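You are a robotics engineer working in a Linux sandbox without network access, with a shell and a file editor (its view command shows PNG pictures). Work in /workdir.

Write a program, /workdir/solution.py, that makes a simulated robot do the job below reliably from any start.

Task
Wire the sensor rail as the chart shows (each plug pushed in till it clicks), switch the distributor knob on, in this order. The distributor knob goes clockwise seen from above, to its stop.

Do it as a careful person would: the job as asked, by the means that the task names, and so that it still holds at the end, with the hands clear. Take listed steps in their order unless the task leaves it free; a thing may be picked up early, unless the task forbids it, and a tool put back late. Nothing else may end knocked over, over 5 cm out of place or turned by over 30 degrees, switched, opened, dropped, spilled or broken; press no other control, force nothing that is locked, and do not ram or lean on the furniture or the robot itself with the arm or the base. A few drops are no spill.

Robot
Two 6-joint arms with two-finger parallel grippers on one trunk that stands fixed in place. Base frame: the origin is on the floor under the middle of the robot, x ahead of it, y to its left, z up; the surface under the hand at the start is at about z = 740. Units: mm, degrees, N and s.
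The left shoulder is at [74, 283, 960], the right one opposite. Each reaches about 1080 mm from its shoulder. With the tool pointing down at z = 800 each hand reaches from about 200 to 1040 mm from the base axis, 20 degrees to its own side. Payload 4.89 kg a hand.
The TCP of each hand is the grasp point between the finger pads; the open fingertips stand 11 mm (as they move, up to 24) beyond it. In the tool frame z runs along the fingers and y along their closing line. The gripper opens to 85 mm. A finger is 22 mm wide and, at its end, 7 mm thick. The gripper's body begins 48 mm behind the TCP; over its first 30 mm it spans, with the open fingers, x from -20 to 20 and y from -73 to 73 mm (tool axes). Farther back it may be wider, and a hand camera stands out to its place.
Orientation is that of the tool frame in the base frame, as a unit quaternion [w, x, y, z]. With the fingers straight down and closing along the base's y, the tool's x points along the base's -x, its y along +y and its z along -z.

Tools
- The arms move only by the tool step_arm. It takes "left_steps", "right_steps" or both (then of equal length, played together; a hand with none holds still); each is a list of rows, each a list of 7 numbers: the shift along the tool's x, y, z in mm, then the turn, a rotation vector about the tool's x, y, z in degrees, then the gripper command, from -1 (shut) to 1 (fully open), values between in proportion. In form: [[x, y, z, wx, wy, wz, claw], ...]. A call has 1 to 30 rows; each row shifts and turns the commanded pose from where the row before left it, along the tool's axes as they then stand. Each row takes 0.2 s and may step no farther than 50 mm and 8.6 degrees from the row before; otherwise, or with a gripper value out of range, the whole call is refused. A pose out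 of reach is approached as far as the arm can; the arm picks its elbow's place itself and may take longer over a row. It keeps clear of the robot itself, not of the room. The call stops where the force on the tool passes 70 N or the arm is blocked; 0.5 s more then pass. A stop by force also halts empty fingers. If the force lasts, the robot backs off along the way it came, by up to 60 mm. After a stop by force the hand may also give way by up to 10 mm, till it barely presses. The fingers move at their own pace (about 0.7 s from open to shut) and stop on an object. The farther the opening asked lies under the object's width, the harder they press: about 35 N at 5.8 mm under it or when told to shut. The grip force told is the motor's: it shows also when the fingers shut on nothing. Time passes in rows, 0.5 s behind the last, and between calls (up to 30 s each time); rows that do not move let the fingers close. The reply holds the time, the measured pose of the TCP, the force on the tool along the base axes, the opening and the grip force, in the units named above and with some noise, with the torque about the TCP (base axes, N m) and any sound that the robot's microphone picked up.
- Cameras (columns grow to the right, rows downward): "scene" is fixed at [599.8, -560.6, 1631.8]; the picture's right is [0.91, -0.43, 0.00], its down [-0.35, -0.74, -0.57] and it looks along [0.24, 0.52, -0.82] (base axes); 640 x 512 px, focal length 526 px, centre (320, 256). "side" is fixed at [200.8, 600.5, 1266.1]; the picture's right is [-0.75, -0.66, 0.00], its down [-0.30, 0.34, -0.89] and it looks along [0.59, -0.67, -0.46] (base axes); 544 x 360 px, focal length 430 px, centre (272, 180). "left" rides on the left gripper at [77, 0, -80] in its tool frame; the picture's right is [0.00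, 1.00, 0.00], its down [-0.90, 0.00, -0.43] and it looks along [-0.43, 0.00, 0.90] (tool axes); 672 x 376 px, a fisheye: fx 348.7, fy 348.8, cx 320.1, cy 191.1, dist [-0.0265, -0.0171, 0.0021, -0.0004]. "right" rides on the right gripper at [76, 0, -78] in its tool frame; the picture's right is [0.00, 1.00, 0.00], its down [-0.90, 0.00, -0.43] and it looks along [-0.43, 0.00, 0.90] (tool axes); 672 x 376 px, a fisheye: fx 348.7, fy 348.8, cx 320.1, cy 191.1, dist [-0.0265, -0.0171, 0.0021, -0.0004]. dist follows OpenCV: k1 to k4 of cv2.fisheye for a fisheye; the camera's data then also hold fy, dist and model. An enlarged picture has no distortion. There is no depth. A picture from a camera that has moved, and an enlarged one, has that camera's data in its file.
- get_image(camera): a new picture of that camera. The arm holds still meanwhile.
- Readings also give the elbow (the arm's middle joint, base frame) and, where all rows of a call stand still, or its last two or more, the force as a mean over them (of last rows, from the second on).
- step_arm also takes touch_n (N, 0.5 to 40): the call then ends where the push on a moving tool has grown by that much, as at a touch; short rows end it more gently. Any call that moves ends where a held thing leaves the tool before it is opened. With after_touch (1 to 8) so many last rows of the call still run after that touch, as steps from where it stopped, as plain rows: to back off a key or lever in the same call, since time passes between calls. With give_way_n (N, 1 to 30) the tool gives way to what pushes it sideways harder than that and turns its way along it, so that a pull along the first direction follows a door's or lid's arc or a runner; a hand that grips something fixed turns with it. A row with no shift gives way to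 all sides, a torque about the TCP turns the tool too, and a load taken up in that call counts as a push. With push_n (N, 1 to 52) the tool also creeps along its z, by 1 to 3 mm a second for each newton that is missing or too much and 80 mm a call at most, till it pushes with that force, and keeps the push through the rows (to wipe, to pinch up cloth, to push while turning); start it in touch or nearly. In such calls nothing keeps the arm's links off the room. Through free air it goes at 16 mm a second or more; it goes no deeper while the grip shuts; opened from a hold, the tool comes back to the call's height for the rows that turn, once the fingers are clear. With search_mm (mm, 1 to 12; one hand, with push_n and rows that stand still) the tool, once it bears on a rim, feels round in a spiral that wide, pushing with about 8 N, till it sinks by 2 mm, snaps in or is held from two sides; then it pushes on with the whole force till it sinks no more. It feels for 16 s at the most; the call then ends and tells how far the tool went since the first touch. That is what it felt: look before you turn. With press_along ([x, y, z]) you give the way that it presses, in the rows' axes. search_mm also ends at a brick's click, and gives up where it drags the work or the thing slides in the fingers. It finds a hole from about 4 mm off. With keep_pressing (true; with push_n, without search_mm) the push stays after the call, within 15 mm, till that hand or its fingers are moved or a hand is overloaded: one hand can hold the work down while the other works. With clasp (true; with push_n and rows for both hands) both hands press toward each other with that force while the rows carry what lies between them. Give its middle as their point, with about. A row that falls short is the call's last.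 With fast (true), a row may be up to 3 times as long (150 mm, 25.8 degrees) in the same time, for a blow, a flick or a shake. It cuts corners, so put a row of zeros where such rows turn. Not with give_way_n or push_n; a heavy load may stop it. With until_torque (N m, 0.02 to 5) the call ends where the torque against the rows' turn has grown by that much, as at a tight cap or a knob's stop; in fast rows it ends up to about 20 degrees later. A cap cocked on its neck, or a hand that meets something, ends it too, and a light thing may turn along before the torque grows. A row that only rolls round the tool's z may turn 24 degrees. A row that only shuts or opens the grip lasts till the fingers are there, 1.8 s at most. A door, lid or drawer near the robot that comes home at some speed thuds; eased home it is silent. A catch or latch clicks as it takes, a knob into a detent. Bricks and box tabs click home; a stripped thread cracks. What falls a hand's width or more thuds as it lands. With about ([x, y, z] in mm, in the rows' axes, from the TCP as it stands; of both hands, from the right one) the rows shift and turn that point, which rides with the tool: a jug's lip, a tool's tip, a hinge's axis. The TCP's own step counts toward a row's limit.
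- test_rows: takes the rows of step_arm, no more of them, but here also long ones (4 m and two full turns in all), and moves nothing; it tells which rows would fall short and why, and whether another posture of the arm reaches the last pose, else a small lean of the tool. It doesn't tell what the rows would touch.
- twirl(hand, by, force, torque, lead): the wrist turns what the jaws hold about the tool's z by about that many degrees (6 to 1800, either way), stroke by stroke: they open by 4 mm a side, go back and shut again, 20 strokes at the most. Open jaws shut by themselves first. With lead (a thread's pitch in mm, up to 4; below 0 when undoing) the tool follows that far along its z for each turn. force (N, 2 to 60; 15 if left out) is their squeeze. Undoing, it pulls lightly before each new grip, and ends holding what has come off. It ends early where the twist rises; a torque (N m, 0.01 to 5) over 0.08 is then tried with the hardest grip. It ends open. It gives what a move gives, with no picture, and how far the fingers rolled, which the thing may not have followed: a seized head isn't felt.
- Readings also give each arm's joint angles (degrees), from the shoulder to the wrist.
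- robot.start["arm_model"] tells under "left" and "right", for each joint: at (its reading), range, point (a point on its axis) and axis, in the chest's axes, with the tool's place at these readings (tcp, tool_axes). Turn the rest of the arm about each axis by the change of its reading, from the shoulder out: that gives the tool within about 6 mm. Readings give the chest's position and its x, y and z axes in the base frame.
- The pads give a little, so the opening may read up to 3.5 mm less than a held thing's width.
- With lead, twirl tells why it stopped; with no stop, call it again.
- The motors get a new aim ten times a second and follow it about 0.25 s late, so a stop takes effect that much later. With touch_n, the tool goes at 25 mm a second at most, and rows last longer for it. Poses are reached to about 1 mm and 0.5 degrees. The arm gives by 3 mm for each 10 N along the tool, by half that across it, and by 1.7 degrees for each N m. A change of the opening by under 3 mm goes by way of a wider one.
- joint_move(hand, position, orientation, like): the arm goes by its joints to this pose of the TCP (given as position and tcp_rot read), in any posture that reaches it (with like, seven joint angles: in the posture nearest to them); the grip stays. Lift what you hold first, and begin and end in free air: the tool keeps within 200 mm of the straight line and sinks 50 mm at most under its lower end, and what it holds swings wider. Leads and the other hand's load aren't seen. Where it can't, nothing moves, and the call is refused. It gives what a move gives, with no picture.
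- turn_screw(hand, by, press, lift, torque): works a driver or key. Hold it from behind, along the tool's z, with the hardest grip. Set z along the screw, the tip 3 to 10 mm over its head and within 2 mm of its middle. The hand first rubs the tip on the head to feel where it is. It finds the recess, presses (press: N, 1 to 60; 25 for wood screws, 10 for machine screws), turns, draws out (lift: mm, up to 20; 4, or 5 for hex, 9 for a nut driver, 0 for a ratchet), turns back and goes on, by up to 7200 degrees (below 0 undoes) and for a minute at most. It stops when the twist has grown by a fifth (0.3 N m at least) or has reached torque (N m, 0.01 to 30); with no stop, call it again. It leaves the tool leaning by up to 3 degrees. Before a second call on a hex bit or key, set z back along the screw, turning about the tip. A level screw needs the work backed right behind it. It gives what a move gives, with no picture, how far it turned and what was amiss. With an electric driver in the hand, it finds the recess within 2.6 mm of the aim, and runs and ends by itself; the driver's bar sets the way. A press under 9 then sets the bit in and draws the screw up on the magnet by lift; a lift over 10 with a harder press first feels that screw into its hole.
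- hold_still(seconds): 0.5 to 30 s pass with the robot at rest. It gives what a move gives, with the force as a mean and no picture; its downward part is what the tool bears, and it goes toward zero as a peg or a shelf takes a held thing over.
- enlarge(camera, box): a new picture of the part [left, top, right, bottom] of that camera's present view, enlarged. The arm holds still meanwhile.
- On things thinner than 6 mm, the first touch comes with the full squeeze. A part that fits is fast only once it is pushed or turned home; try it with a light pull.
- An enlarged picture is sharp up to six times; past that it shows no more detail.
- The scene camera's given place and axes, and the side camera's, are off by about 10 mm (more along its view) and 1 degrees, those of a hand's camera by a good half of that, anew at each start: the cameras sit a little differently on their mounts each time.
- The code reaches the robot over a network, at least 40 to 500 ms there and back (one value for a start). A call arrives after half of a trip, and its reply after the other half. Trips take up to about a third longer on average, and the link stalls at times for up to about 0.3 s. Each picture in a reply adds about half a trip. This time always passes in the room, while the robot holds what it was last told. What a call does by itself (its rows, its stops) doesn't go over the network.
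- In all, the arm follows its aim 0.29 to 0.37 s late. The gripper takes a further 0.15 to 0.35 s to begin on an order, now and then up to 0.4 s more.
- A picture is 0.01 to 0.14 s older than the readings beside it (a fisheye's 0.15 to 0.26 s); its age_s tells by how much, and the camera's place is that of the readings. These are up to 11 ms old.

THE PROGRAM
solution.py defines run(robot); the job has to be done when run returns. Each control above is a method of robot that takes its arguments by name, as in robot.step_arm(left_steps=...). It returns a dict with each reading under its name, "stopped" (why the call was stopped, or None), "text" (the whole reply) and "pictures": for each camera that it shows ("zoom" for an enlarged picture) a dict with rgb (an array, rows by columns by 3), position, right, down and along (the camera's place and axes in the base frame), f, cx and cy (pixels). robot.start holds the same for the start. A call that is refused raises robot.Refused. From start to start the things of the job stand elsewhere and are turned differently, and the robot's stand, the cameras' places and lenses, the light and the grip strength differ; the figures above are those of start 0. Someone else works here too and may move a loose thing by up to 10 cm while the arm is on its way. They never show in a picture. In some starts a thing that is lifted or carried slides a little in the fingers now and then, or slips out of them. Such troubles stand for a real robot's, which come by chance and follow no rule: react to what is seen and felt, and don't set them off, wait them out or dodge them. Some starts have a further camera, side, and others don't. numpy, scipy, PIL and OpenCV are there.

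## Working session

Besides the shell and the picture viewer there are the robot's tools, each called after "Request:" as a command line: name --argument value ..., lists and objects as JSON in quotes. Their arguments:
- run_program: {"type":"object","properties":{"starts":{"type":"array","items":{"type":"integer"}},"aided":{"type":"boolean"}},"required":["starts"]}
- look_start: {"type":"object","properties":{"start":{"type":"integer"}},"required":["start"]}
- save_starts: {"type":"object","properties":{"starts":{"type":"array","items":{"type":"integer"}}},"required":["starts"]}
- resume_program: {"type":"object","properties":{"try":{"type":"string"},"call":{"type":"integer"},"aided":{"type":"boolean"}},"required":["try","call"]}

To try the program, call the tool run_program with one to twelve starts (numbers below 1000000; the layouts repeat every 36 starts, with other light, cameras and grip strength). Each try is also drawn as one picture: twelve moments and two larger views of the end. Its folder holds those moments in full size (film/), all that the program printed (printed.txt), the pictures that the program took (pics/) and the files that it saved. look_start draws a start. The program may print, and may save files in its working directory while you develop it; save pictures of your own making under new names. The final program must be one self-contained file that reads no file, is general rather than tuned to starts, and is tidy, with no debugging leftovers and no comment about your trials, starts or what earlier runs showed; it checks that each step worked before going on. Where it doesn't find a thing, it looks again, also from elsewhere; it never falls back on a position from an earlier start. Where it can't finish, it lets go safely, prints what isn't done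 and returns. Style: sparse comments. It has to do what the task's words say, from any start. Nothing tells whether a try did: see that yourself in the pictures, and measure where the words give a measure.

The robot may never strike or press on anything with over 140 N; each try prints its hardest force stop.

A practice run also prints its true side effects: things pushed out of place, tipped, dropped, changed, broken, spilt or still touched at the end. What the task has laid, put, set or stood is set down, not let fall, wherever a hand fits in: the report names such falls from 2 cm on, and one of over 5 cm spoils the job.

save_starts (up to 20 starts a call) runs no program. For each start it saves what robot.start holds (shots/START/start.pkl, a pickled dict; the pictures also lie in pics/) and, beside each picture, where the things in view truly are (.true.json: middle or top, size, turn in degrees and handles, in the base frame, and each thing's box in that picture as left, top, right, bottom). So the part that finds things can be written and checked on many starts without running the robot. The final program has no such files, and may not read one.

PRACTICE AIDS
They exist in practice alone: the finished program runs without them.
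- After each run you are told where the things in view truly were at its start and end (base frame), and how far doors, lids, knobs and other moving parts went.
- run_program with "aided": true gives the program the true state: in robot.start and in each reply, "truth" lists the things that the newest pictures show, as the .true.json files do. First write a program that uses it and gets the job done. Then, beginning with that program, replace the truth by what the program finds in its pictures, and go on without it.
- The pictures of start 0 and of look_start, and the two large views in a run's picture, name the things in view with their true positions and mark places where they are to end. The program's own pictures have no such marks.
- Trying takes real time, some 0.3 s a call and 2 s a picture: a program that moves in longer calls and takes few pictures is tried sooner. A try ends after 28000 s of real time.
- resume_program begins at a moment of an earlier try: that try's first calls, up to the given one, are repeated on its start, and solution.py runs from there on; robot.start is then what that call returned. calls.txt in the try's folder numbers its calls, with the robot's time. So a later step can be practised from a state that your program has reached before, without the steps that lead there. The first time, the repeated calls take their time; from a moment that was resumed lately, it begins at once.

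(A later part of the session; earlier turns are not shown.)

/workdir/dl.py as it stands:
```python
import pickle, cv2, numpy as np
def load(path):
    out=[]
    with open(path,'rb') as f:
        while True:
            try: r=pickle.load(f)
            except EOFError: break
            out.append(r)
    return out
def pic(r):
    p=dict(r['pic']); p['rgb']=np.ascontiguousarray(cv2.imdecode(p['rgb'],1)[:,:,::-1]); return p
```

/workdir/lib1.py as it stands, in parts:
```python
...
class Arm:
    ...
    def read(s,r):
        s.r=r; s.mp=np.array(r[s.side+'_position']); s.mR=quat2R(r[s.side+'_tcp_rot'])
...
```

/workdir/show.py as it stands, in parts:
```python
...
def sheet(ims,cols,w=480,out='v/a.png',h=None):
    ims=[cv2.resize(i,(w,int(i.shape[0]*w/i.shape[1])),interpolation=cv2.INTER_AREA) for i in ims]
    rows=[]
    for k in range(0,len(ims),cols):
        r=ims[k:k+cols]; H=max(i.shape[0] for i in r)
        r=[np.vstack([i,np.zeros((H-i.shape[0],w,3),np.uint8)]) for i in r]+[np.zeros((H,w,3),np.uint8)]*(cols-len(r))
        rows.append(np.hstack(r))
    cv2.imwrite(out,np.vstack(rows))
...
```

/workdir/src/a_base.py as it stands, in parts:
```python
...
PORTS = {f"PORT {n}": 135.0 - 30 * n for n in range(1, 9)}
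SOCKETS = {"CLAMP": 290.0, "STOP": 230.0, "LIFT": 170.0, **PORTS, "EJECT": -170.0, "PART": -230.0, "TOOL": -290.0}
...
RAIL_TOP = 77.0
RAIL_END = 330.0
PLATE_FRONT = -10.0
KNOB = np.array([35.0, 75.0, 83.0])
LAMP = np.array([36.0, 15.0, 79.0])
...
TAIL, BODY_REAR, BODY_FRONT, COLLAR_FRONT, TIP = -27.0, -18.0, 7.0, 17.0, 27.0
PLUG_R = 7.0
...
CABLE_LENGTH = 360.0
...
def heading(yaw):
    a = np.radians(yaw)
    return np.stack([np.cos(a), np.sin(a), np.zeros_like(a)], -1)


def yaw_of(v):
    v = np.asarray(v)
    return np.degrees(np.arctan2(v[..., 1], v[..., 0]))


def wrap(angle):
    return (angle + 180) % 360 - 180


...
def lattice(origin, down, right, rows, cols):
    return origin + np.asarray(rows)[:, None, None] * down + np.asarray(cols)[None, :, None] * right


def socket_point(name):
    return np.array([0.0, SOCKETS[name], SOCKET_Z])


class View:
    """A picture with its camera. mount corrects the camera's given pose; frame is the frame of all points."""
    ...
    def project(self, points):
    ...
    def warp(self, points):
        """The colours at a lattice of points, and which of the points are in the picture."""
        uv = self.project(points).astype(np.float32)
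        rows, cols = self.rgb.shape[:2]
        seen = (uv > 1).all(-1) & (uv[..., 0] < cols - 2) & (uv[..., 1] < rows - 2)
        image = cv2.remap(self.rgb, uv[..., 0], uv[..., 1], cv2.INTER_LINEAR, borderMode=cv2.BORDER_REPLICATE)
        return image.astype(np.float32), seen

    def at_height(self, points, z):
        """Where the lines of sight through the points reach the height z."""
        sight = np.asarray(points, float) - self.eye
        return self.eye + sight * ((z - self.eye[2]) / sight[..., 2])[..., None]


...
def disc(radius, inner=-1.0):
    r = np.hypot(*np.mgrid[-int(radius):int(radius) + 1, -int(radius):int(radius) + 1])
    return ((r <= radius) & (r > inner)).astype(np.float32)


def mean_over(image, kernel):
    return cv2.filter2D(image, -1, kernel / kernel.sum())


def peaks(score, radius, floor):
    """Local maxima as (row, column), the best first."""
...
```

View /workdir/v/a.png

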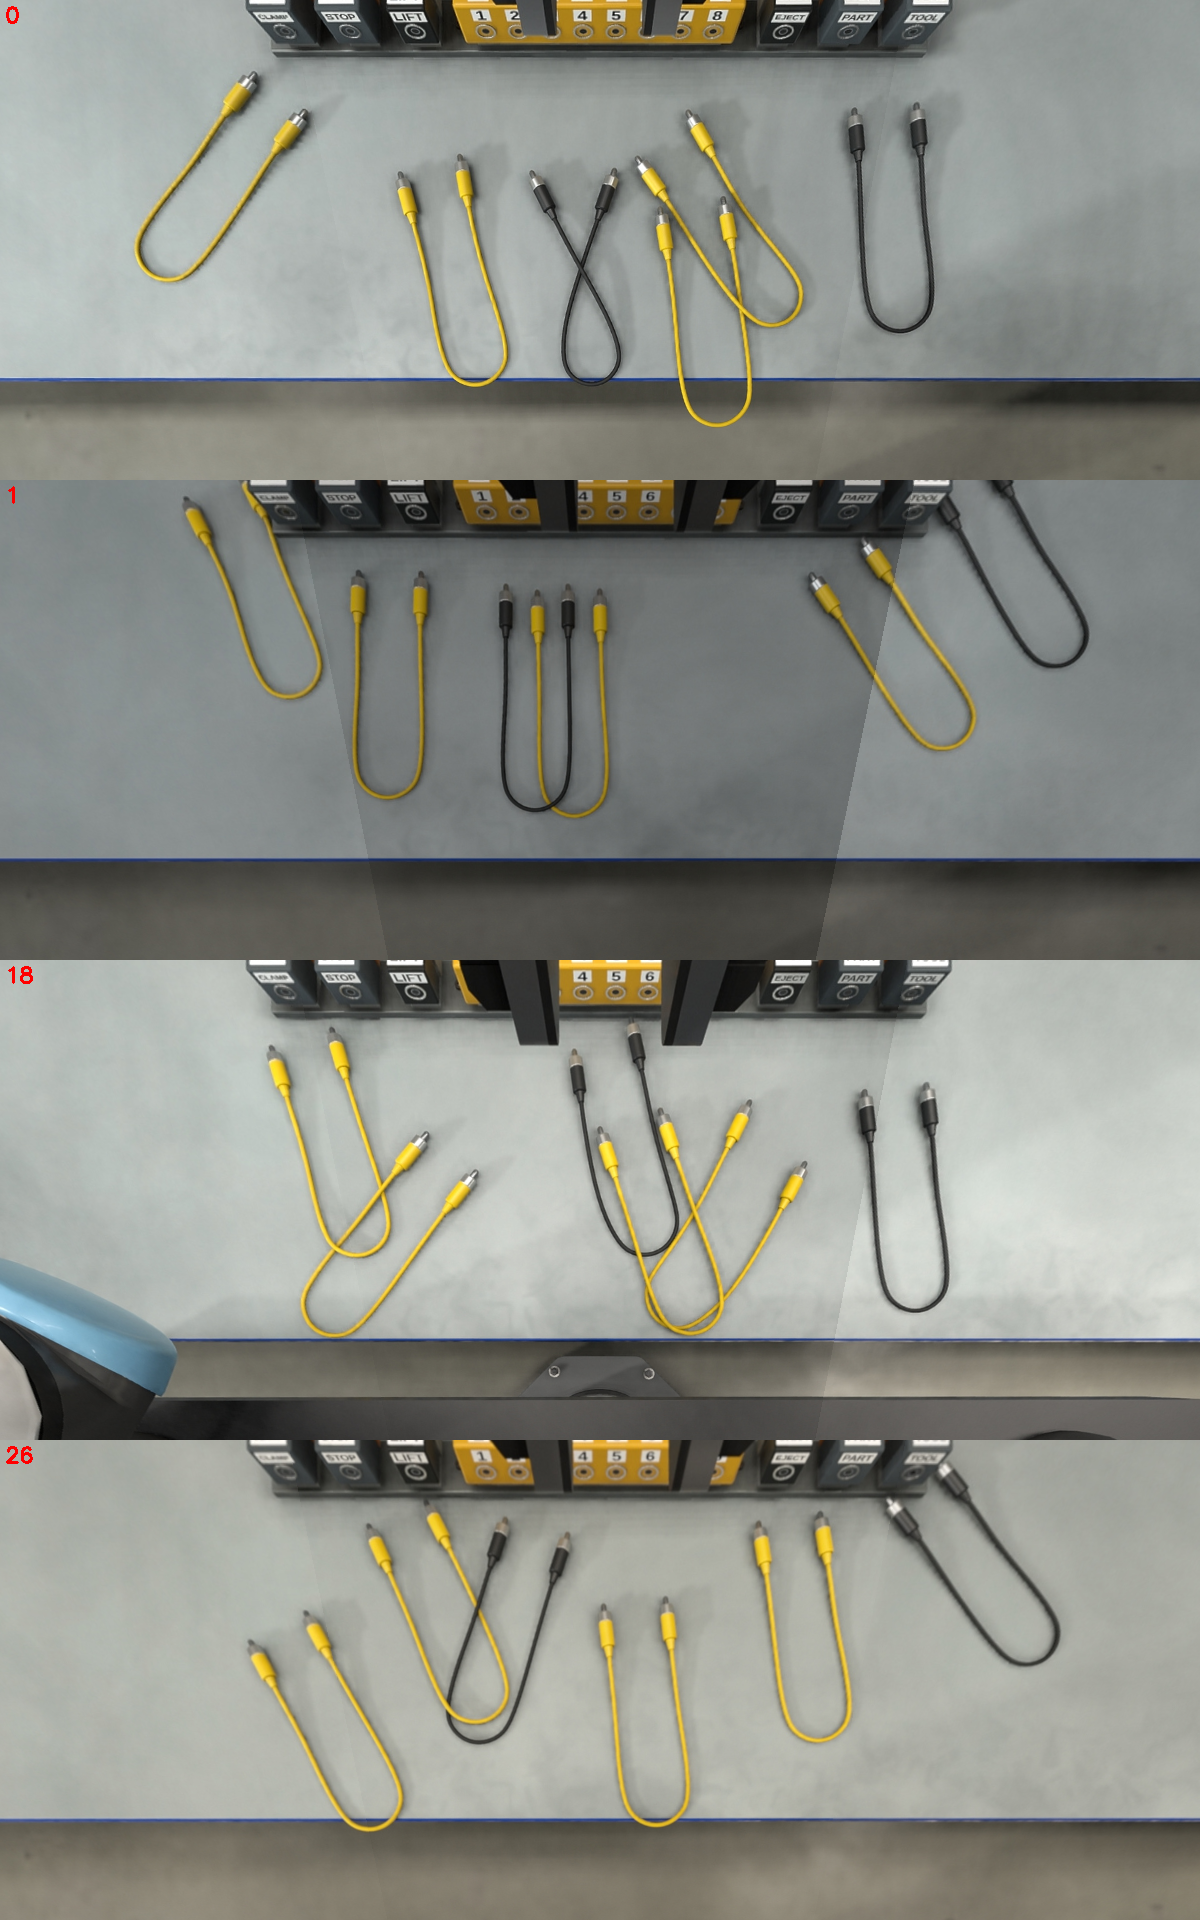

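```bash
cd /workdir; cat > src/b_see.py <<'E'


def sample(image, cells):
    return map_coordinates(image, np.moveaxis(cells, -1, 0), order=1, mode="nearest")


def box_corners(x, y, z):
    return np.array(list(itertools.product(x, y, z)), float)


def rail_blocks():
    """The rail as boxes, each (low corner, high corner)."""
    blocks = [((PLATE_FRONT, -PLATE_END, 0), (60, PLATE_END, PLATE_TOP)), ((0, -126, 0), (55, 126, RAIL_TOP))]
    blocks += [((0, y - 19, 0), (55, y + 19, RAIL_TOP)) for name, y in SOCKETS.items() if name not in PORTS]
    return np.array(blocks + [((55, -PLATE_END, 0), (250, PLATE_END, 10))], float)


class TopView:
    """Pictures from one viewpoint, laid flat on the table: how yellow and how black each place is."""

    def __init__(self, views, xs, ys, pitch=1.0, height=4.0):
        self.view, self.pitch, self.height = views[0], pitch, height
        self.corner = np.array([xs[0], ys[0]], float)
        self.ground = lattice(height * Z, X, Y, np.arange(*xs, pitch), np.arange(*ys, pitch))
        hidden = np.zeros(self.ground.shape[:2], np.uint8)
        for low, high in rail_blocks():
            outline = self.cells(box_corners(*zip(low - 1.5, high + 1.5)))[:, ::-1]
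            cv2.fillConvexPoly(hidden, cv2.convexHull(outline.round().astype(np.int32)), 1)
        self.known = np.zeros(hidden.shape, np.float32)
        self.colour = {"yellow": self.known.copy(), "black": self.known.copy()}
        self.image = np.zeros(self.ground.shape, np.float32)
        for view in views:
            image, seen = view.warp(self.ground)
            seen &= hidden == 0
            table = seen & (self.ground[..., 0] > -280)
            if table.sum() < 100:
                continue
            light = image[table]
            image /= np.median(light[light.sum(1) >= np.median(light.sum(1))], axis=0)
            value = image.max(-1)
            small = cv2.resize(np.where(seen, value, 0), None, fx=pitch / 2, fy=pitch / 2, interpolation=cv2.INTER_AREA)
            backdrop = cv2.morphologyEx(small, cv2.MORPH_CLOSE, disc(9).astype(np.uint8))
            backdrop = cv2.resize(cv2.blur(backdrop, (5, 5)), value.shape[::-1]) + 1e-3
            yellow = ((image[..., 0] + image[..., 1]) / 2 - image[..., 2]) / (0.7 * value + 0.3 * backdrop + 0.05)
            self.colour["yellow"][seen] = np.clip((yellow - 0.12) / 0.4, 0, 1)[seen]
            self.colour["black"][seen] = np.clip((0.8 - value / backdrop) / 0.35, 0, 1)[seen]
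            self.known[seen] = np.clip(backdrop / 0.25 - 1, 0, 1)[seen]
            self.image[seen] = image[seen]
        self.colour["black"] *= 1 - self.colour["yellow"]

    def cells(self, points):
        return (self.view.at_height(points, self.height)[..., :2] - self.corner) / self.pitch

    def at(self, image, points):
        return sample(image, self.cells(points))


@dataclass(eq=False)
class Plug:
    colour: str
    position: np.ndarray
    yaw: float
    score: float = 1.0
    socket: str = None

    def along(self, u):
        return self.position + np.multiply.outer(u, heading(self.yaw))


def seated_plug(colour, socket):
    return Plug(colour, socket_point(socket) + SEATED_X * X, 0.0, socket=socket)


# How a plug looks from above: patches (from, to along its axis; from, to across it) and their weights.
PLUG_PATCHES = [((-17, 6), (0, 5.5), 1.0), ((-17, 6), (9.5, 12), -0.7), ((9, 16), (0, 5), -0.35),
                ((-40, -20), (0, 1.5), 0.35), ((-30, -22), (6, 9), -0.25), ((30, 38), (0, 3), -0.15)]


def plug_kernel(yaw, pitch):
    x, y = np.mgrid[-41:41 + pitch:pitch, -41:41 + pitch:pitch]
    c, s, _ = heading(yaw)
    u, v = c * x + s * y, np.abs(c * y - s * x)
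    patches = [(u >= a) & (u <= b) & (v >= c) & (v <= d) for (a, b), (c, d), _ in PLUG_PATCHES]
    return sum(p * weight / p.sum() for p, (_, _, weight) in zip(patches, PLUG_PATCHES)).astype(np.float32)


def find_plugs(top, colour, floor=0.62):
    """The plugs of one colour that lie on the table, the clearest first."""
    yaws = np.arange(-180, 180, 7.5)
    scores = np.array([cv2.filter2D(top.colour[colour], -1, plug_kernel(yaw, top.pitch)) for yaw in yaws])
    best = scores.max(0) * (mean_over(top.known, disc(5 / top.pitch)) > 0.5)
    plugs = []
    for row, col in peaks(best, 12 / top.pitch, floor):
        position = top.view.at_height(top.ground[row, col], PLUG_R)
        plug = Plug(colour, position, yaws[scores[:, row, col].argmax()], best[row, col])
        if all(np.linalg.norm(plug.along(-5.0) - other.along(-5.0)) > 12 for other in plugs):
            plugs.append(plug)
    return plugs


def trace(top, plug, ends, stride=4.0, beam=500):
    """Follow the cable from a plug by a beam search. Returns {end: (cost, path)} for the ends that it reaches."""
    own = cv2.GaussianBlur(top.colour[plug.colour], None, 1.3 / top.pitch)
    other = cv2.dilate(top.colour["black" if plug.colour == "yellow" else "yellow"], disc(1.5 / top.pitch).astype(np.uint8))
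    miss = np.minimum(np.clip(1 - own / 0.9, 0, 1) ** 2, 1 - 0.85 * np.maximum(other, 1 - top.known))
    flat = lambda p: top.cells(p.along(np.array([TAIL, BODY_REAR]))) * top.pitch
    tails = {end: flat(end) for end in ends if end is not plug and end.colour == plug.colour}
    tail, neck = flat(plug)
    angle = np.arctan2(*(tail - neck)[::-1]) + np.radians([-12, -6, 0, 6, 12])
    place, bend, cost = np.tile(tail, (5, 1)), np.zeros(5), np.zeros(5)
    bends = np.radians(np.arange(-21, 22, 3.5))
    history, arrivals = [], {}
    for step in range(1, int(1.2 * CABLE_LENGTH / stride)):
        parent = np.repeat(np.arange(len(cost)), len(bends))
        new_bend = np.tile(bends, len(cost))
        angle = angle[parent] + new_bend
        move = stride * np.stack([np.cos(angle), np.sin(angle)], -1)
        place = place[parent] + move
        cost = cost[parent] + 3 * (new_bend - bend[parent]) ** 2 / 0.25 + 2 * new_bend ** 2
        cost += sample(miss, place / top.pitch) + sample(miss, (place - move / 2) / top.pitch)
        order = np.argsort(cost)
        order = order[cost[order] < cost[order[0]] + 25]
        key = np.column_stack([place[order] / 1.5, angle[order] / 0.09]).round() @ [1e7, 1e3, 1]
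        keep = order[np.sort(np.unique(key, return_index=True)[1])[:beam]]
        place, angle, cost = place[keep], angle[keep], cost[keep]
        bend = 0.6 * bend[parent[keep]] + 0.4 * new_bend[keep]
        history.append((place, parent[keep]))
        for end, (tail_there, neck_there) in tails.items():
            off = np.linalg.norm(place - tail_there, axis=1)
            askew = wrap(np.degrees(angle) - yaw_of(neck_there - tail_there))
            total = cost + (off / 3) ** 2 + (askew / 20) ** 2 + ((step * stride - CABLE_LENGTH) / 12) ** 2
            if total.min() < arrivals.get(end, (60,))[0]:
                arrivals[end] = (total.min(), step, total.argmin())
    found = {}
    for end, (total, steps, index) in arrivals.items():
        path = []
        for places, parents in history[steps - 1::-1]:
            path.append(places[index])
            index = parents[index]
        path = np.array([tail] + path[::-1]) + top.corner
        found[end] = (total, np.column_stack([path, np.full(len(path), top.height)]))
    return found
E
python - <<'E'
import re
s=open('/workdir/src/a_base.py').read()
s=s.replace("RAIL_END = 330.0\nPLATE_FRONT = -10.0\n","PLATE_FRONT, PLATE_END, PLATE_TOP = -13.0, 326.0, 8.0\nSEATED_X = -17.0\n")
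open('/workdir/src/a_base.py','w').write(s)
E
cat > t4.py <<'E'
from dl import *; from show import *
import time
exec(open('src/a_base.py').read()+open('src/b_see.py').read())
ims=[]
for s in (0,1,18,26):
    L=load(f'runs/008_start{s}/log.pkl')
    t=time.time()
    top=TopView([View(pic(r),r['mount'],r['frame']) for r in (L[-5],L[-3],L[-4])],(-420,90),(-600,600))
    P=find_plugs(top,'yellow',0.4)+find_plugs(top,'black',0.4)
    print(s,[(p.colour[0],round(float(p.score),2)) for p in P],time.time()-t)
    im=np.dstack([top.colour['yellow'],top.colour['black'],0.3*(1-top.known)])*255
    im=np.ascontiguousarray(im.astype(np.uint8))
    P=[p for p in P if p.score>0.62]
    for i,p in enumerate(P):
        a,b=top.cells(p.along(np.array([-18.,27])))[:,::-1].round().astype(int)
        cv2.arrowedLine(im,tuple(map(int,a)),tuple(map(int,b)),(255,255,255),1)
        f=trace(top,p,P)
        f=sorted(f.items(),key=lambda kv:kv[1][0])
        print('  ',i,[(P.index(e),round(c,1),len(pa)*4-4) for e,(c,pa) in f])
        if f: cv2.polylines(im,[top.cells(f[0][1][1])[:,::-1].round().astype(np.int32)],False,(0,0,255),1)
    print(time.time()-t)
    ims.append(lab(im[::-1,::-1],s))
sheet(ims,1,w=1200)
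E
python t4.py
```

```text
0 [('y', 1.35), ('y', 1.35), ('y', 1.35), ('y', 1.34), ('y', 1.33), ('y', 1.32), ('y', 1.28), ('y', 1.28), ('y', 0.98), ('y', 0.88), ('y', 0.87), ('y', 0.84), ('y', 0.84), ('y', 0.82), ('y', 0.81), ('y', 0.79), ('y', 0.77), ('y', 0.77), ('y', 0.77), ('y', 0.76), ('y', 0.76), ('y', 0.76), ('y', 0.76), ('y', 0.75), ('y', 0.74), ('y', 0.74), ('y', 0.73), ('y', 0.72), ('y', 0.72), ('y', 0.71), ('y', 0.71), ('y', 0.71), ('y', 0.71), ('y', 0.71), ('y', 0.71), ('y', 0.7), ('y', 0.7), ('y', 0.7), ('y', 0.7), ('y', 0.7), ('y', 0.69), ('y', 0.69), ('y', 0.68), ('y', 0.67), ('b', 1.18), ('b', 1.14), ('b', 1.13), ('b', 1.07), ('b', 1.0), ('b', 0.95), ('b', 0.94), ('b', 0.93), ('b', 0.9), ('b', 0.84), ('b', 0.82), ('b', 0.81), ('b', 0.8), ('b', 0.8), ('b', 0.8), ('b', 0.79), ('b', 0.79), ('b', 0.78), ('b', 0.78), ('b', 0.77), ('b', 0.77), ('b', 0.77), ('b', 0.76), ('b', 0.76), ('b', 0.75), ('b', 0.75), ('b', 0.75), ('b', 0.74), ('b', 0.73), ('b', 0.72), ('b', 0.72), ('b', 0.71), ('b', 0.7), ('b', 0.69), ('b', 0.66), ('b', 0.65), ('b', 0.64), ('b', 0.64), ('b', 0.64), ('b', 0.6), ('b', 0.58), ('b', 0.57), ('b', 0.57), ('b', 0.56), ('b', 0.56), ('b', 0.55), ('b', 0.55), ('b', 0.54), ('b', 0.54), ('b', 0.54), ('b', 0.53), ('b', 0.53), ('b', 0.53), ('b', 0.52), ('b', 0.51), ('b', 0.48), ('b', 0.47), ('b', 0.47), ('b', 0.4)] 7.827328443527222
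   0 [(2, np.float64(4.6), 380), (4, np.float64(18.2), 316), (42, np.float64(20.0), 312), (13, np.float64(21.3), 316), (27, np.float64(47.0), 388), (35, np.float64(47.5), 376), (30, np.float64(53.0), 276)]
   1 [(3, np.float64(7.2), 384), (37, np.float64(13.1), 320), (39, np.float64(44.7), 344), (33, np.float64(45.9), 388)]
   2 [(0, np.float64(4.8), 380), (29, np.float64(7.5), 336), (40, np.float64(12.9), 324), (30, np.float64(25.5), 392), (19, np.float64(26.8), 376), (13, np.float64(27.5), 304), (15, np.float64(41.6), 288), (23, np.float64(47.3), 372), (10, np.float64(49.6), 328), (28, np.float64(58.6), 272)]
   3 [(1, np.float64(6.9), 384), (41, np.float64(41.1), 360), (36, np.float64(45.1), 380)]
   4 [(7, np.float64(5.2), 380), (0, np.float64(17.6), 316), (34, np.float64(40.9), 376), (35, np.float64(44.3), 388), (2, np.float64(53.3), 428)]
   5 [(6, np.float64(4.5), 376), (24, np.float64(17.4), 316), (20, np.float64(45.4), 380)]
   6 [(5, np.float64(4.5), 376), (31, np.float64(39.3), 356), (21, np.float64(45.6), 380)]
   7 [(30, np.float64(3.5), 344), (42, np.float64(4.3), 376), (4, np.float64(4.9), 380), (19, np.float64(18.2), 320), (8, np.float64(42.5), 344), (25, np.float64(48.6), 388), (40, np.float64(59.3), 272)]
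   8 []
   9 []
   10 []
   11 []
   12 []
   13 [(0, np.float64(26.1), 316), (2, np.float64(28.5), 300), (35, np.float64(57.4), 300)]
   14 []
   15 [(2, np.float64(39.3), 292)]
   16 []
   17 []
   18 [(41, np.float64(46.1), 324), (36, np.float64(59.2), 308), (22, np.float64(59.9), 416)]
   19 []
   20 []
   21 [(17, np.float64(20.5), 356), (26, np.float64(23.1), 380), (24, np.float64(49.7), 420)]
   22 [(31, np.float64(56.3), 348)]
   23 []
   24 [(5, np.float64(17.0), 316), (21, np.float64(55.4), 316)]
   25 []
   26 []
   27 []
   28 [(35, np.float64(50.4), 280), (0, np.float64(51.7), 284), (2, np.float64(59.9), 272)]
   29 [(2, np.float64(7.2), 336), (0, np.float64(16.6), 348), (27, np.float64(46.5), 340)]
   30 [(7, np.float64(4.1), 348), (2, np.float64(15.3), 396), (35, np.float64(43.5), 348), (27, np.float64(46.7), 404), (34, np.float64(46.9), 340), (0, np.float64(51.9), 280)]
   31 [(17, np.float64(22.4), 376), (26, np.float64(33.9), 400)]
   32 []
   33 [(43, np.float64(48.2), 324), (38, np.float64(52.3), 404)]
   34 []
   35 []
   36 [(14, np.float64(59.0), 340)]
   37 [(1, np.float64(13.4), 320), (36, np.float64(53.2), 320)]
   38 []
   39 [(43, np.float64(38.0), 364), (22, np.float64(43.2), 332)]
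   40 [(2, np.float64(11.6), 328), (27, np.float64(41.3), 328), (7, np.float64(60.0), 272)]
   41 [(14, np.float64(55.4), 360)]
   42 [(7, np.float64(4.2), 376), (0, np.float64(19.8), 312), (34, np.float64(42.0), 372), (2, np.float64(43.2), 428), (35, np.float64(44.0), 380)]
   43 [(21, np.float64(56.8), 360), (31, np.float64(59.9), 380)]
   44 [(47, np.float64(7.8), 380), (62, np.float64(17.2), 320)]
   45 [(46, np.float64(5.9), 380), (66, np.float64(42.7), 324), (51, np.float64(46.6), 352), (70, np.float64(52.6), 388)]
   46 [(45, np.float64(6.0), 380), (66, np.float64(28.8), 324), (51, np.float64(47.4), 348), (70, np.float64(54.0), 380), (75, np.float64(54.7), 384)]
   47 [(44, np.float64(7.9), 380), (69, np.float64(44.8), 360), (76, np.float64(49.7), 380), (67, np.float64(54.5), 276)]
   48 [(49, np.float64(46.8), 412)]
   49 [(48, np.float64(46.6), 408)]
   50 [(65, np.float64(13.2), 360), (61, np.float64(14.1), 356), (73, np.float64(15.1), 376)]
   51 []
   52 []
   53 []
   54 []
   55 []
   56 []
   57 [(72, np.float64(28.4), 340), (60, np.float64(40.8), 308), (71, np.float64(52.3), 320)]
   58 [(71, np.float64(27.9), 376)]
   59 []
   60 []
   61 [(50, np.float64(13.8), 356), (60, np.float64(47.8), 420), (63, np.float64(59.5), 368)]
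   62 [(44, np.float64(17.8), 320), (76, np.float64(56.0), 320)]
   63 [(72, np.float64(55.8), 288)]
   64 []
   65 [(50, np.float64(13.0), 356), (60, np.float64(49.0), 420), (63, np.float64(59.8), 368)]
   66 []
   67 [(47, np.float64(55.4), 276)]
   68 [(60, np.float64(34.4), 316), (71, np.float64(46.5), 320)]
   69 []
   70 []
   71 [(58, np.float64(27.6), 372), (63, np.float64(31.6), 388)]
   72 [(68, np.float64(22.5), 360), (57, np.float64(23.5), 352), (66, np.float64(38.4), 316)]
   73 [(50, np.float64(13.4), 368)]
   74 []
   75 []
   76 []
   77 []
   78 [(73, np.float64(21.9), 368), (65, np.float64(22.0), 352)]
   79 []
   80 []
   81 [(65, np.float64(22.2), 364), (73, np.float64(25.2), 380)]
   82 [(78, np.float64(37.3), 392), (81, np.float64(45.0), 404)]
74.15789747238159
1 [('y', 1.35), ('y', 1.34), ('y', 1.34), ('y', 1.34), ('y', 1.32), ('y', 1.32), ('y', 1.27), ('y', 0.86), ('y', 0.84), ('y', 0.82), ('y', 0.81), ('y', 0.79), ('y', 0.79), ('y', 0.79), ('y', 0.78), ('y', 0.78), ('y', 0.78), ('y', 0.78), ('y', 0.78), ('y', 0.76), ('y', 0.75), ('y', 0.74), ('y', 0.74), ('y', 0.74), ('y', 0.74), ('y', 0.74), ('y', 0.73), ('y', 0.73), ('y', 0.73), ('y', 0.73), ('y', 0.72), ('y', 0.72), ('y', 0.72), ('y', 0.72), ('y', 0.72), ('y', 0.71), ('y', 0.71), ('y', 0.7), ('y', 0.7), ('y', 0.7), ('y', 0.69), ('y', 0.68), ('y', 0.68), ('y', 0.64), ('y', 0.61), ('b', 1.3), ('b', 1.3), ('b', 1.03), ('b', 0.94), ('b', 0.88), ('b', 0.87), ('b', 0.87), ('b', 0.87), ('b', 0.84), ('b', 0.84), ('b', 0.82), ('b', 0.82), ('b', 0.81), ('b', 0.81), ('b', 0.79), ('b', 0.78), ('b', 0.73), ('b', 0.72), ('b', 0.7), ('b', 0.7), ('b', 0.69), ('b', 0.68), ('b', 0.68), ('b', 0.67), ('b', 0.66), ('b', 0.66), ('b', 0.61), ('b', 0.59), ('b', 0.57), ('b', 0.56), ('b', 0.56), ('b', 0.53), ('b', 0.53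), ('b', 0.51), ('b', 0.49), ('b', 0.49), ('b', 0.48), ('b', 0.47), ('b', 0.47), ('b', 0.45), ('b', 0.45), ('b', 0.45), ('b', 0.44), ('b', 0.44), ('b', 0.43), ('b', 0.43), ('b', 0.43), ('b', 0.4)] 8.479715347290039
   0 [(1, np.float64(7.3), 384), (36, np.float64(48.9), 392)]
   1 [(0, np.float64(7.3), 384), (42, np.float64(39.5), 356), (31, np.float64(48.1), 388)]
   2 [(3, np.float64(7.2), 384), (34, np.float64(40.7), 356)]
   3 [(2, np.float64(7.0), 384), (40, np.float64(40.8), 356), (32, np.float64(46.7), 388)]
   4 [(6, np.float64(2.7), 372), (15, np.float64(40.1), 360), (14, np.float64(42.8), 376)]
   5 [(9, np.float64(15.8), 316), (38, np.float64(47.1), 332)]
   6 [(4, np.float64(2.7), 372), (22, np.float64(39.8), 348), (19, np.float64(41.2), 376), (21, np.float64(43.7), 332), (24, np.float64(56.2), 312)]
   7 []
   8 []
   9 [(5, np.float64(16.6), 316), (20, np.float64(55.7), 316)]
   10 []
   11 []
   12 []
   13 []
   14 []
   15 []
   16 []
   17 []
   18 []
   19 []
   20 []
   21 []
   22 []
   23 []
   24 []
   25 []
   26 []
   27 []
   28 []
   29 []
   30 []
   31 []
   32 []
   33 []
   34 []
   35 []
   36 [(27, np.float64(31.2), 352)]
   37 []
   38 []
   39 []
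   40 []
   41 []
   42 []
   43 []
   44 [(45, np.float64(5.2), 380), (62, np.float64(42.7), 344)]
   45 [(44, np.float64(6.1), 384), (69, np.float64(18.7), 312), (68, np.float64(45.8), 388), (66, np.float64(51.5), 324)]
   46 [(57, np.float64(2.5), 368), (56, np.float64(5.2), 340), (51, np.float64(44.7), 356), (50, np.float64(45.2), 364)]
   47 []
   48 []
   49 []
   50 []
   51 []
   52 []
   53 []
   54 []
   55 []
   56 [(46, np.float64(4.4), 340), (52, np.float64(42.6), 344), (53, np.float64(44.4), 364)]
   57 [(46, np.float64(2.6), 368), (52, np.float64(41.9), 372), (59, np.float64(49.8), 280), (53, np.float64(53.9), 392)]
   58 [(61, np.float64(58.0), 420)]
   59 [(57, np.float64(50.1), 280)]
   60 []
   61 []
   62 [(61, np.float64(36.2), 340), (69, np.float64(45.5), 404)]
   63 []
   64 []
   65 []
   66 [(61, np.float64(50.3), 404)]
   67 []
   68 [(60, np.float64(34.1), 368), (63, np.float64(39.9), 388), (61, np.float64(42.6), 336)]
   69 [(45, np.float64(18.6), 312)]
62.047762393951416
18 [('y', 1.35), ('y', 1.35), ('y', 1.35), ('y', 1.35), ('y', 1.34), ('y', 1.34), ('y', 1.34), ('y', 1.33), ('y', 1.07), ('y', 0.89), ('y', 0.88), ('y', 0.85), ('y', 0.83), ('y', 0.81), ('y', 0.81), ('y', 0.78), ('y', 0.78), ('y', 0.78), ('y', 0.76), ('y', 0.73), ('y', 0.73), ('y', 0.73), ('y', 0.72), ('y', 0.72), ('y', 0.72), ('y', 0.72), ('y', 0.71), ('y', 0.71), ('y', 0.71), ('y', 0.71), ('y', 0.71), ('y', 0.71), ('y', 0.71), ('y', 0.69), ('y', 0.69), ('y', 0.69), ('y', 0.68), ('y', 0.67), ('y', 0.67), ('y', 0.65), ('b', 1.32), ('b', 1.26), ('b', 1.09), ('b', 1.01), ('b', 0.95), ('b', 0.95), ('b', 0.94), ('b', 0.93), ('b', 0.92), ('b', 0.91), ('b', 0.89), ('b', 0.85), ('b', 0.82), ('b', 0.81), ('b', 0.8), ('b', 0.8), ('b', 0.79), ('b', 0.78), ('b', 0.78), ('b', 0.76), ('b',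 0.75), ('b', 0.74), ('b', 0.74), ('b', 0.74), ('b', 0.73), ('b', 0.71), ('b', 0.7), ('b', 0.69), ('b', 0.69), ('b', 0.65), ('b', 0.64), ('b', 0.62), ('b', 0.62), ('b', 0.61), ('b', 0.61), ('b', 0.58), ('b', 0.55), ('b', 0.54), ('b', 0.54), ('b', 0.54), ('b', 0.52), ('b', 0.51), ('b', 0.5), ('b', 0.49), ('b', 0.47), ('b', 0.46), ('b', 0.45), ('b', 0.45), ('b', 0.45), ('b', 0.45), ('b', 0.43), ('b', 0.43), ('b', 0.42), ('b', 0.42), ('b', 0.41)] 8.65780258178711
   0 [(38, np.float64(4.4), 368), (30, np.float64(4.4), 360), (3, np.float64(4.5), 376), (15, np.float64(11.9), 356), (23, np.float64(19.6), 316), (18, np.float64(34.1), 296), (21, np.float64(35.2), 296), (14, np.float64(42.8), 380), (27, np.float64(44.4), 340)]
   1 [(2, np.float64(4.0), 348), (5, np.float64(4.2), 372), (7, np.float64(14.2), 400), (39, np.float64(40.9), 324), (26, np.float64(50.2), 388), (32, np.float64(52.1), 344), (16, np.float64(57.2), 348)]
   2 [(5, np.float64(3.9), 368), (1, np.float64(4.2), 348), (7, np.float64(7.2), 384), (31, np.float64(51.3), 392), (28, np.float64(52.4), 340), (16, np.float64(59.0), 332)]
   3 [(0, np.float64(3.7), 376), (6, np.float64(36.2), 292), (37, np.float64(41.0), 360), (24, np.float64(46.0), 384)]
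   4 [(34, np.float64(2.7), 356), (22, np.float64(5.5), 360), (6, np.float64(8.1), 388), (30, np.float64(19.7), 312), (20, np.float64(50.0), 388), (17, np.float64(50.9), 352)]
   5 [(2, np.float64(4.0), 368), (1, np.float64(4.5), 372), (7, np.float64(32.0), 420), (33, np.float64(32.8), 296), (29, np.float64(41.6), 288), (28, np.float64(52.5), 388), (35, np.float64(54.1), 276), (39, np.float64(55.5), 360), (16, np.float64(58.0), 384), (32, np.float64(59.5), 372)]
   6 [(4, np.float64(7.9), 388), (22, np.float64(28.2), 304), (3, np.float64(33.5), 296), (38, np.float64(39.9), 288), (25, np.float64(47.9), 392)]
   7 [(2, np.float64(6.3), 380), (1, np.float64(14.6), 400), (33, np.float64(23.0), 308), (29, np.float64(25.2), 304), (35, np.float64(27.2), 304), (5, np.float64(31.2), 420), (39, np.float64(35.7), 376), (11, np.float64(50.9), 280), (36, np.float64(54.2), 360), (32, np.float64(59.7), 392)]
   8 []
   9 []
   10 []
   11 []
   12 []
   13 []
   14 []
   15 []
   16 []
   17 [(27, np.float64(41.1), 332), (18, np.float64(44.0), 388), (15, np.float64(45.3), 324), (21, np.float64(48.4), 384), (13, np.float64(52.8), 408), (23, np.float64(53.5), 404), (38, np.float64(59.7), 308)]
   18 []
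   19 [(14, np.float64(56.4), 404)]
   20 []
   21 [(0, np.float64(36.0), 292)]
   22 [(4, np.float64(8.3), 332), (25, np.float64(44.1), 336)]
   23 []
   24 [(30, np.float64(39.9), 364), (22, np.float64(45.2), 392), (23, np.float64(50.8), 320), (34, np.float64(59.1), 412)]
   25 []
   26 []
   27 []
   28 []
   29 [(7, np.float64(27.2), 304)]
   30 [(4, np.float64(18.3), 312), (25, np.float64(56.4), 312)]
   31 []
   32 []
   33 [(7, np.float64(23.8), 308), (5, np.float64(33.0), 296)]
   34 [(4, np.float64(3.3), 356), (25, np.float64(40.9), 360)]
   35 [(7, np.float64(36.1), 292)]
   36 []
   37 [(23, np.float64(42.7), 344), (30, np.float64(47.6), 388), (18, np.float64(49.0), 328), (13, np.float64(51.8), 320)]
   38 [(0, np.float64(3.5), 368), (6, np.float64(40.5), 288), (37, np.float64(42.0), 352), (24, np.float64(44.0), 376), (34, np.float64(47.5), 284)]
   39 []
   40 [(41, np.float64(5.6), 380), (45, np.float64(17.8), 316), (49, np.float64(50.9), 328)]
   41 [(40, np.float64(5.8), 380), (57, np.float64(19.3), 316), (67, np.float64(48.2), 284)]
   42 []
   43 [(44, np.float64(6.4), 380), (56, np.float64(10.3), 328)]
   44 [(43, np.float64(5.9), 380), (52, np.float64(42.7), 372)]
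   45 [(40, np.float64(18.9), 316)]
   46 []
   47 []
   48 []
   49 []
   50 []
   51 [(50, np.float64(47.4), 408), (52, np.float64(51.5), 308)]
   52 []
   53 [(52, np.float64(42.7), 400)]
   54 []
   55 []
   56 [(43, np.float64(10.3), 328), (52, np.float64(54.3), 316)]
   57 [(41, np.float64(18.7), 316)]
   58 []
   59 []
   60 []
   61 []
   62 [(52, np.float64(59.8), 420)]
   63 []
   64 []
   65 []
   66 []
   67 [(41, np.float64(48.6), 280)]
   68 []
   69 []
   70 []
   71 []
   72 []
79.58737850189209
26 [('y', 1.35), ('y', 1.35), ('y', 1.34), ('y', 1.34), ('y', 1.34), ('y', 1.34), ('y', 1.34), ('y', 1.32), ('y', 0.83), ('y', 0.83), ('y', 0.82), ('y', 0.8), ('y', 0.79), ('y', 0.78), ('y', 0.78), ('y', 0.78), ('y', 0.77), ('y', 0.76), ('y', 0.74), ('y', 0.74), ('y', 0.73), ('y', 0.73), ('y', 0.73), ('y', 0.73), ('y', 0.73), ('y', 0.73), ('y', 0.73), ('y', 0.72), ('y', 0.72), ('y', 0.72), ('y', 0.72), ('y', 0.72), ('y', 0.71), ('y', 0.71), ('y', 0.71), ('y', 0.7), ('y', 0.7), ('y', 0.7), ('y', 0.7), ('y', 0.7), ('y', 0.7), ('y', 0.69), ('y', 0.69), ('y', 0.68), ('y', 0.68), ('y', 0.66), ('b', 1.3), ('b', 1.28), ('b', 1.02), ('b', 0.94), ('b', 0.94), ('b', 0.87), ('b', 0.86), ('b', 0.84), ('b', 0.84), ('b', 0.82), ('b', 0.82), ('b', 0.78), ('b', 0.78), ('b', 0.77), ('b', 0.75), ('b', 0.73), ('b', 0.73), ('b', 0.72), ('b', 0.7), ('b', 0.7), ('b', 0.68), ('b', 0.67), ('b', 0.66), ('b', 0.66), ('b', 0.59), ('b', 0.57), ('b', 0.55), ('b', 0.47), ('b', 0.44)] 8.13603949546814
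   0 [(1, np.float64(6.0), 384), (35, np.float64(47.7), 388)]
   1 [(0, np.float64(5.4), 380), (36, np.float64(45.7), 388)]
   2 [(7, np.float64(6.4), 384), (34, np.float64(40.8), 288), (19, np.float64(44.2), 364), (31, np.float64(47.5), 388)]
   3 [(4, np.float64(6.0), 384), (20, np.float64(11.4), 324), (21, np.float64(47.1), 388)]
   4 [(3, np.float64(6.5), 384), (29, np.float64(49.1), 388)]
   5 [(6, np.float64(8.0), 388), (43, np.float64(41.5), 360), (30, np.float64(48.7), 392)]
   6 [(5, np.float64(8.2), 388), (40, np.float64(48.1), 392)]
   7 [(2, np.float64(7.3), 384), (42, np.float64(45.4), 384)]
   8 []
   9 []
   10 []
   11 []
   12 []
   13 []
   14 []
   15 []
   16 []
   17 []
   18 []
   19 []
   20 [(3, np.float64(10.7), 324), (29, np.float64(49.9), 328)]
   21 []
   22 []
   23 []
   24 []
   25 []
   26 []
   27 []
   28 []
   29 []
   30 []
   31 []
   32 []
   33 []
   34 [(2, np.float64(40.4), 288)]
   35 []
   36 [(41, np.float64(53.1), 368), (24, np.float64(59.7), 344)]
   37 []
   38 []
   39 []
   40 []
   41 []
   42 []
   43 []
   44 []
   45 []
   46 [(47, np.float64(7.2), 380), (64, np.float64(27.3), 304), (60, np.float64(47.5), 384)]
   47 [(46, np.float64(6.9), 380), (67, np.float64(14.6), 320), (66, np.float64(48.4), 388), (69, np.float64(59.6), 272)]
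   48 [(50, np.float64(2.2), 360), (51, np.float64(4.7), 340), (54, np.float64(41.9), 352), (53, np.float64(44.8), 336)]
   49 []
   50 [(48, np.float64(2.1), 360), (56, np.float64(41.7), 376)]
   51 [(48, np.float64(4.4), 340), (56, np.float64(38.8), 352)]
   52 []
   53 []
   54 []
   55 []
   56 []
   57 []
   58 []
   59 []
   60 []
   61 []
   62 []
   63 []
   64 [(46, np.float64(28.0), 304)]
   65 []
   66 []
   67 [(47, np.float64(14.7), 320), (60, np.float64(53.0), 324)]
   68 []
   69 [(47, np.float64(59.5), 276)]
67.3209137916565
```

View /workdir/v/a.png

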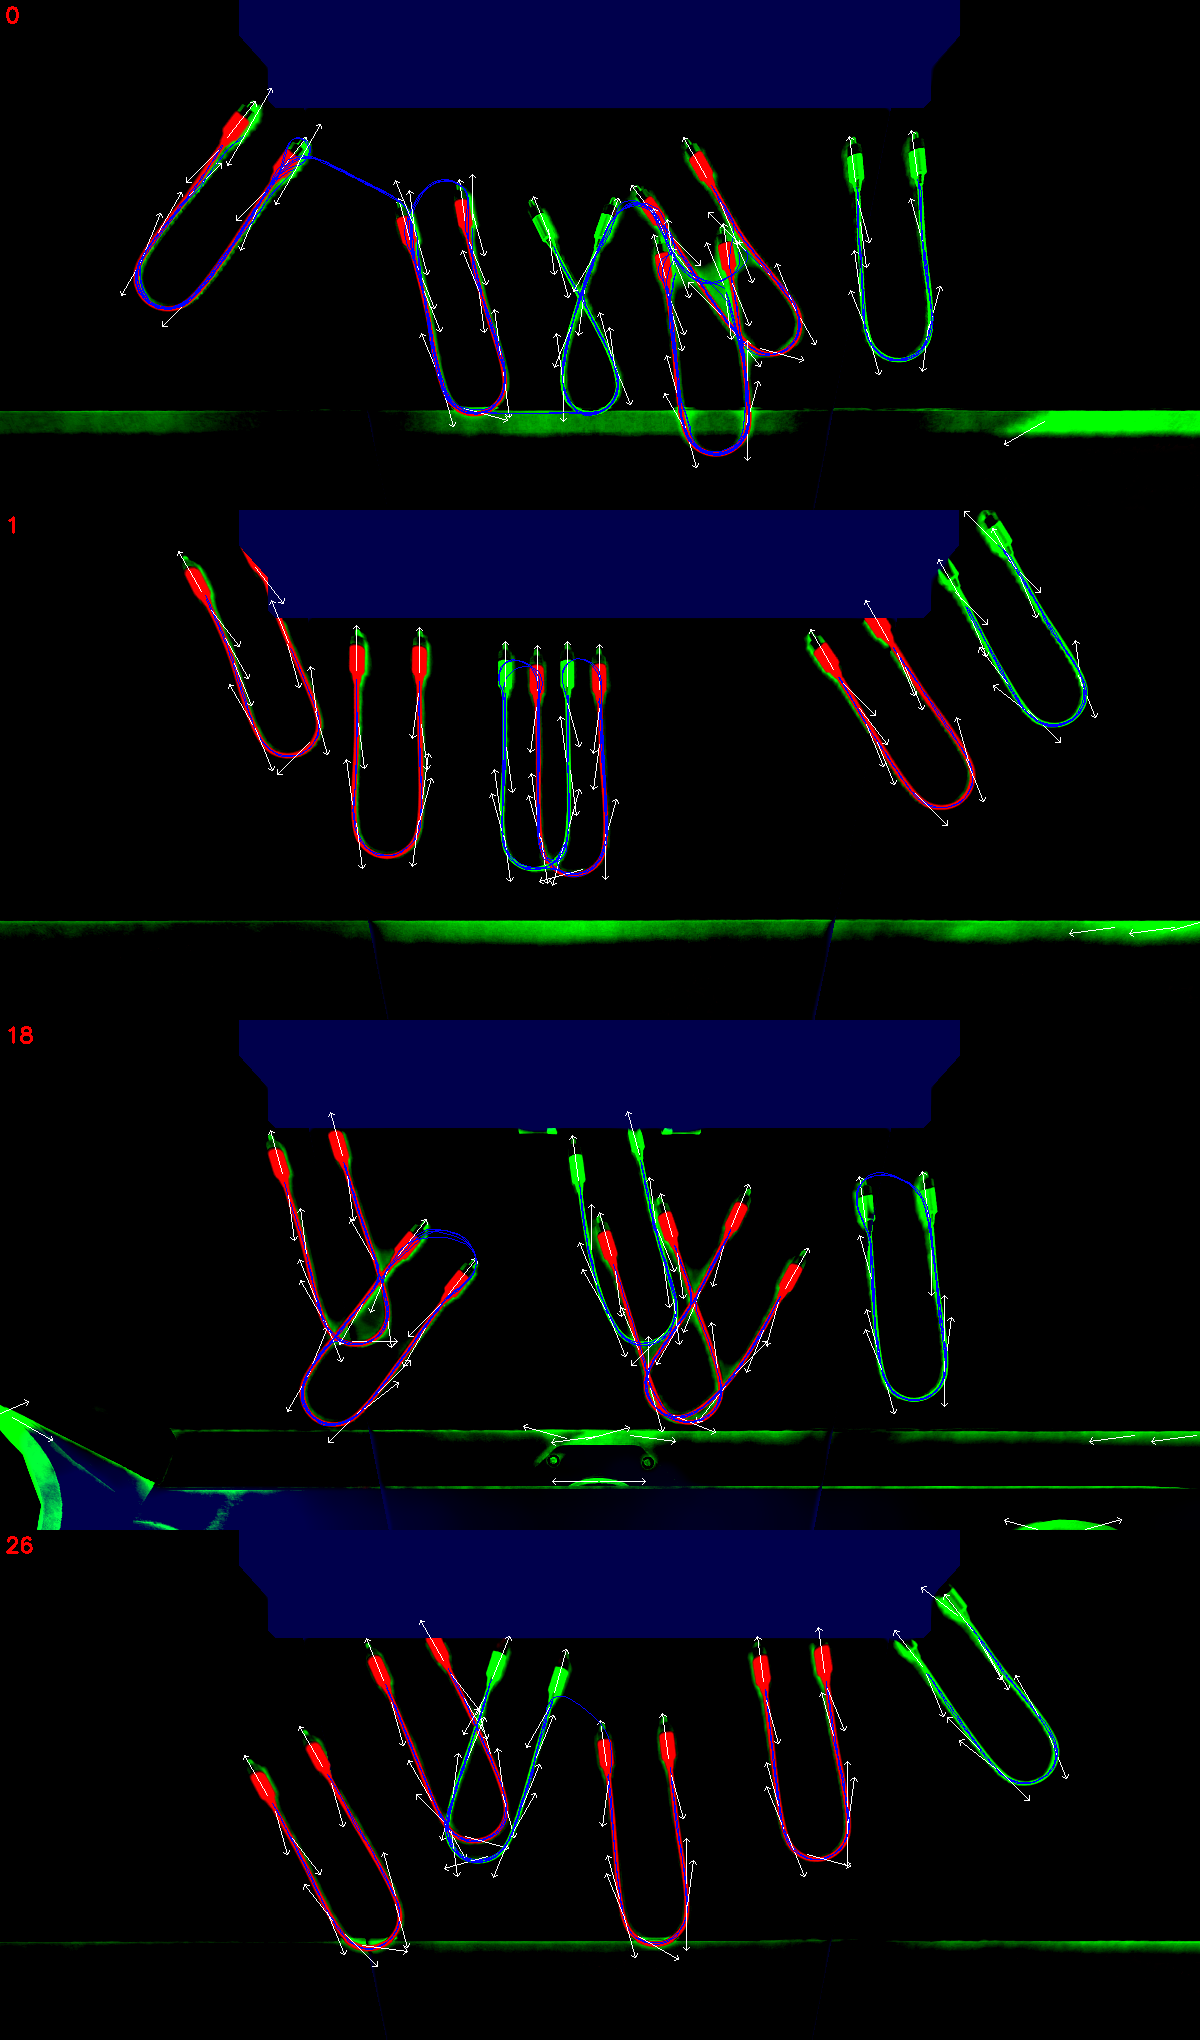

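```bash
cd /workdir; cat > t5.py <<'E'
from dl import *; from show import *
exec(open('src/a_base.py').read()+open('src/b_see.py').read())
L=load('runs/008_start26/log.pkl')
ims=[]
for k in (2,5):
    r=L[k]; r2=L[-1]; v=View(pic(r),r2['mount'],r2['frame']); im=v.rgb.copy()
    for (x,z),c in (((0,0),(255,0,0)),((0,25),(0,255,0)),((0,77),(0,0,255)),((-10,0),(255,0,255))):
        p=v.project(np.array([[x,y,z] for y in (-120,-60,0)],float)).round().astype(np.int32)
        cv2.polylines(im,[p],False,c,1)
    ims.append(lab(im,k))
r=L[-2];ims.append(lab(pic(r)['rgb'],'f'))
r=L[-1];ims.append(lab(pic(r)['rgb'],'c'))
for s,cs in ((26,[(30,-355),(-50,40)]),(1,[(30,-370),(-70,60)]),(18,[(-85,-300)]),(0,[(-60,340)])):
  L=load(f'runs/008_start{s}/log.pkl')
  for (x,y) in cs:
    r=L[-5] if y<-200 else L[-4] if y<200 else L[-3]
    v=View(pic(r),r['mount'],r['frame'])
    im,_=v.warp(lattice(np.array([x,y,7.]),-X,-Y,np.arange(-50,50,.25),np.arange(-70,70,.25)))
    ims.append(lab(im.astype(np.uint8),s))
sheet(ims[:4],4,w=450,out='v/b.png'); sheet(ims[4:],3,w=600)
cv2.imwrite('v/a.png',np.vstack([cv2.imread('v/b.png'),cv2.imread('v/a.png')]))
E
python t5.py
```

```text
(no output)
```

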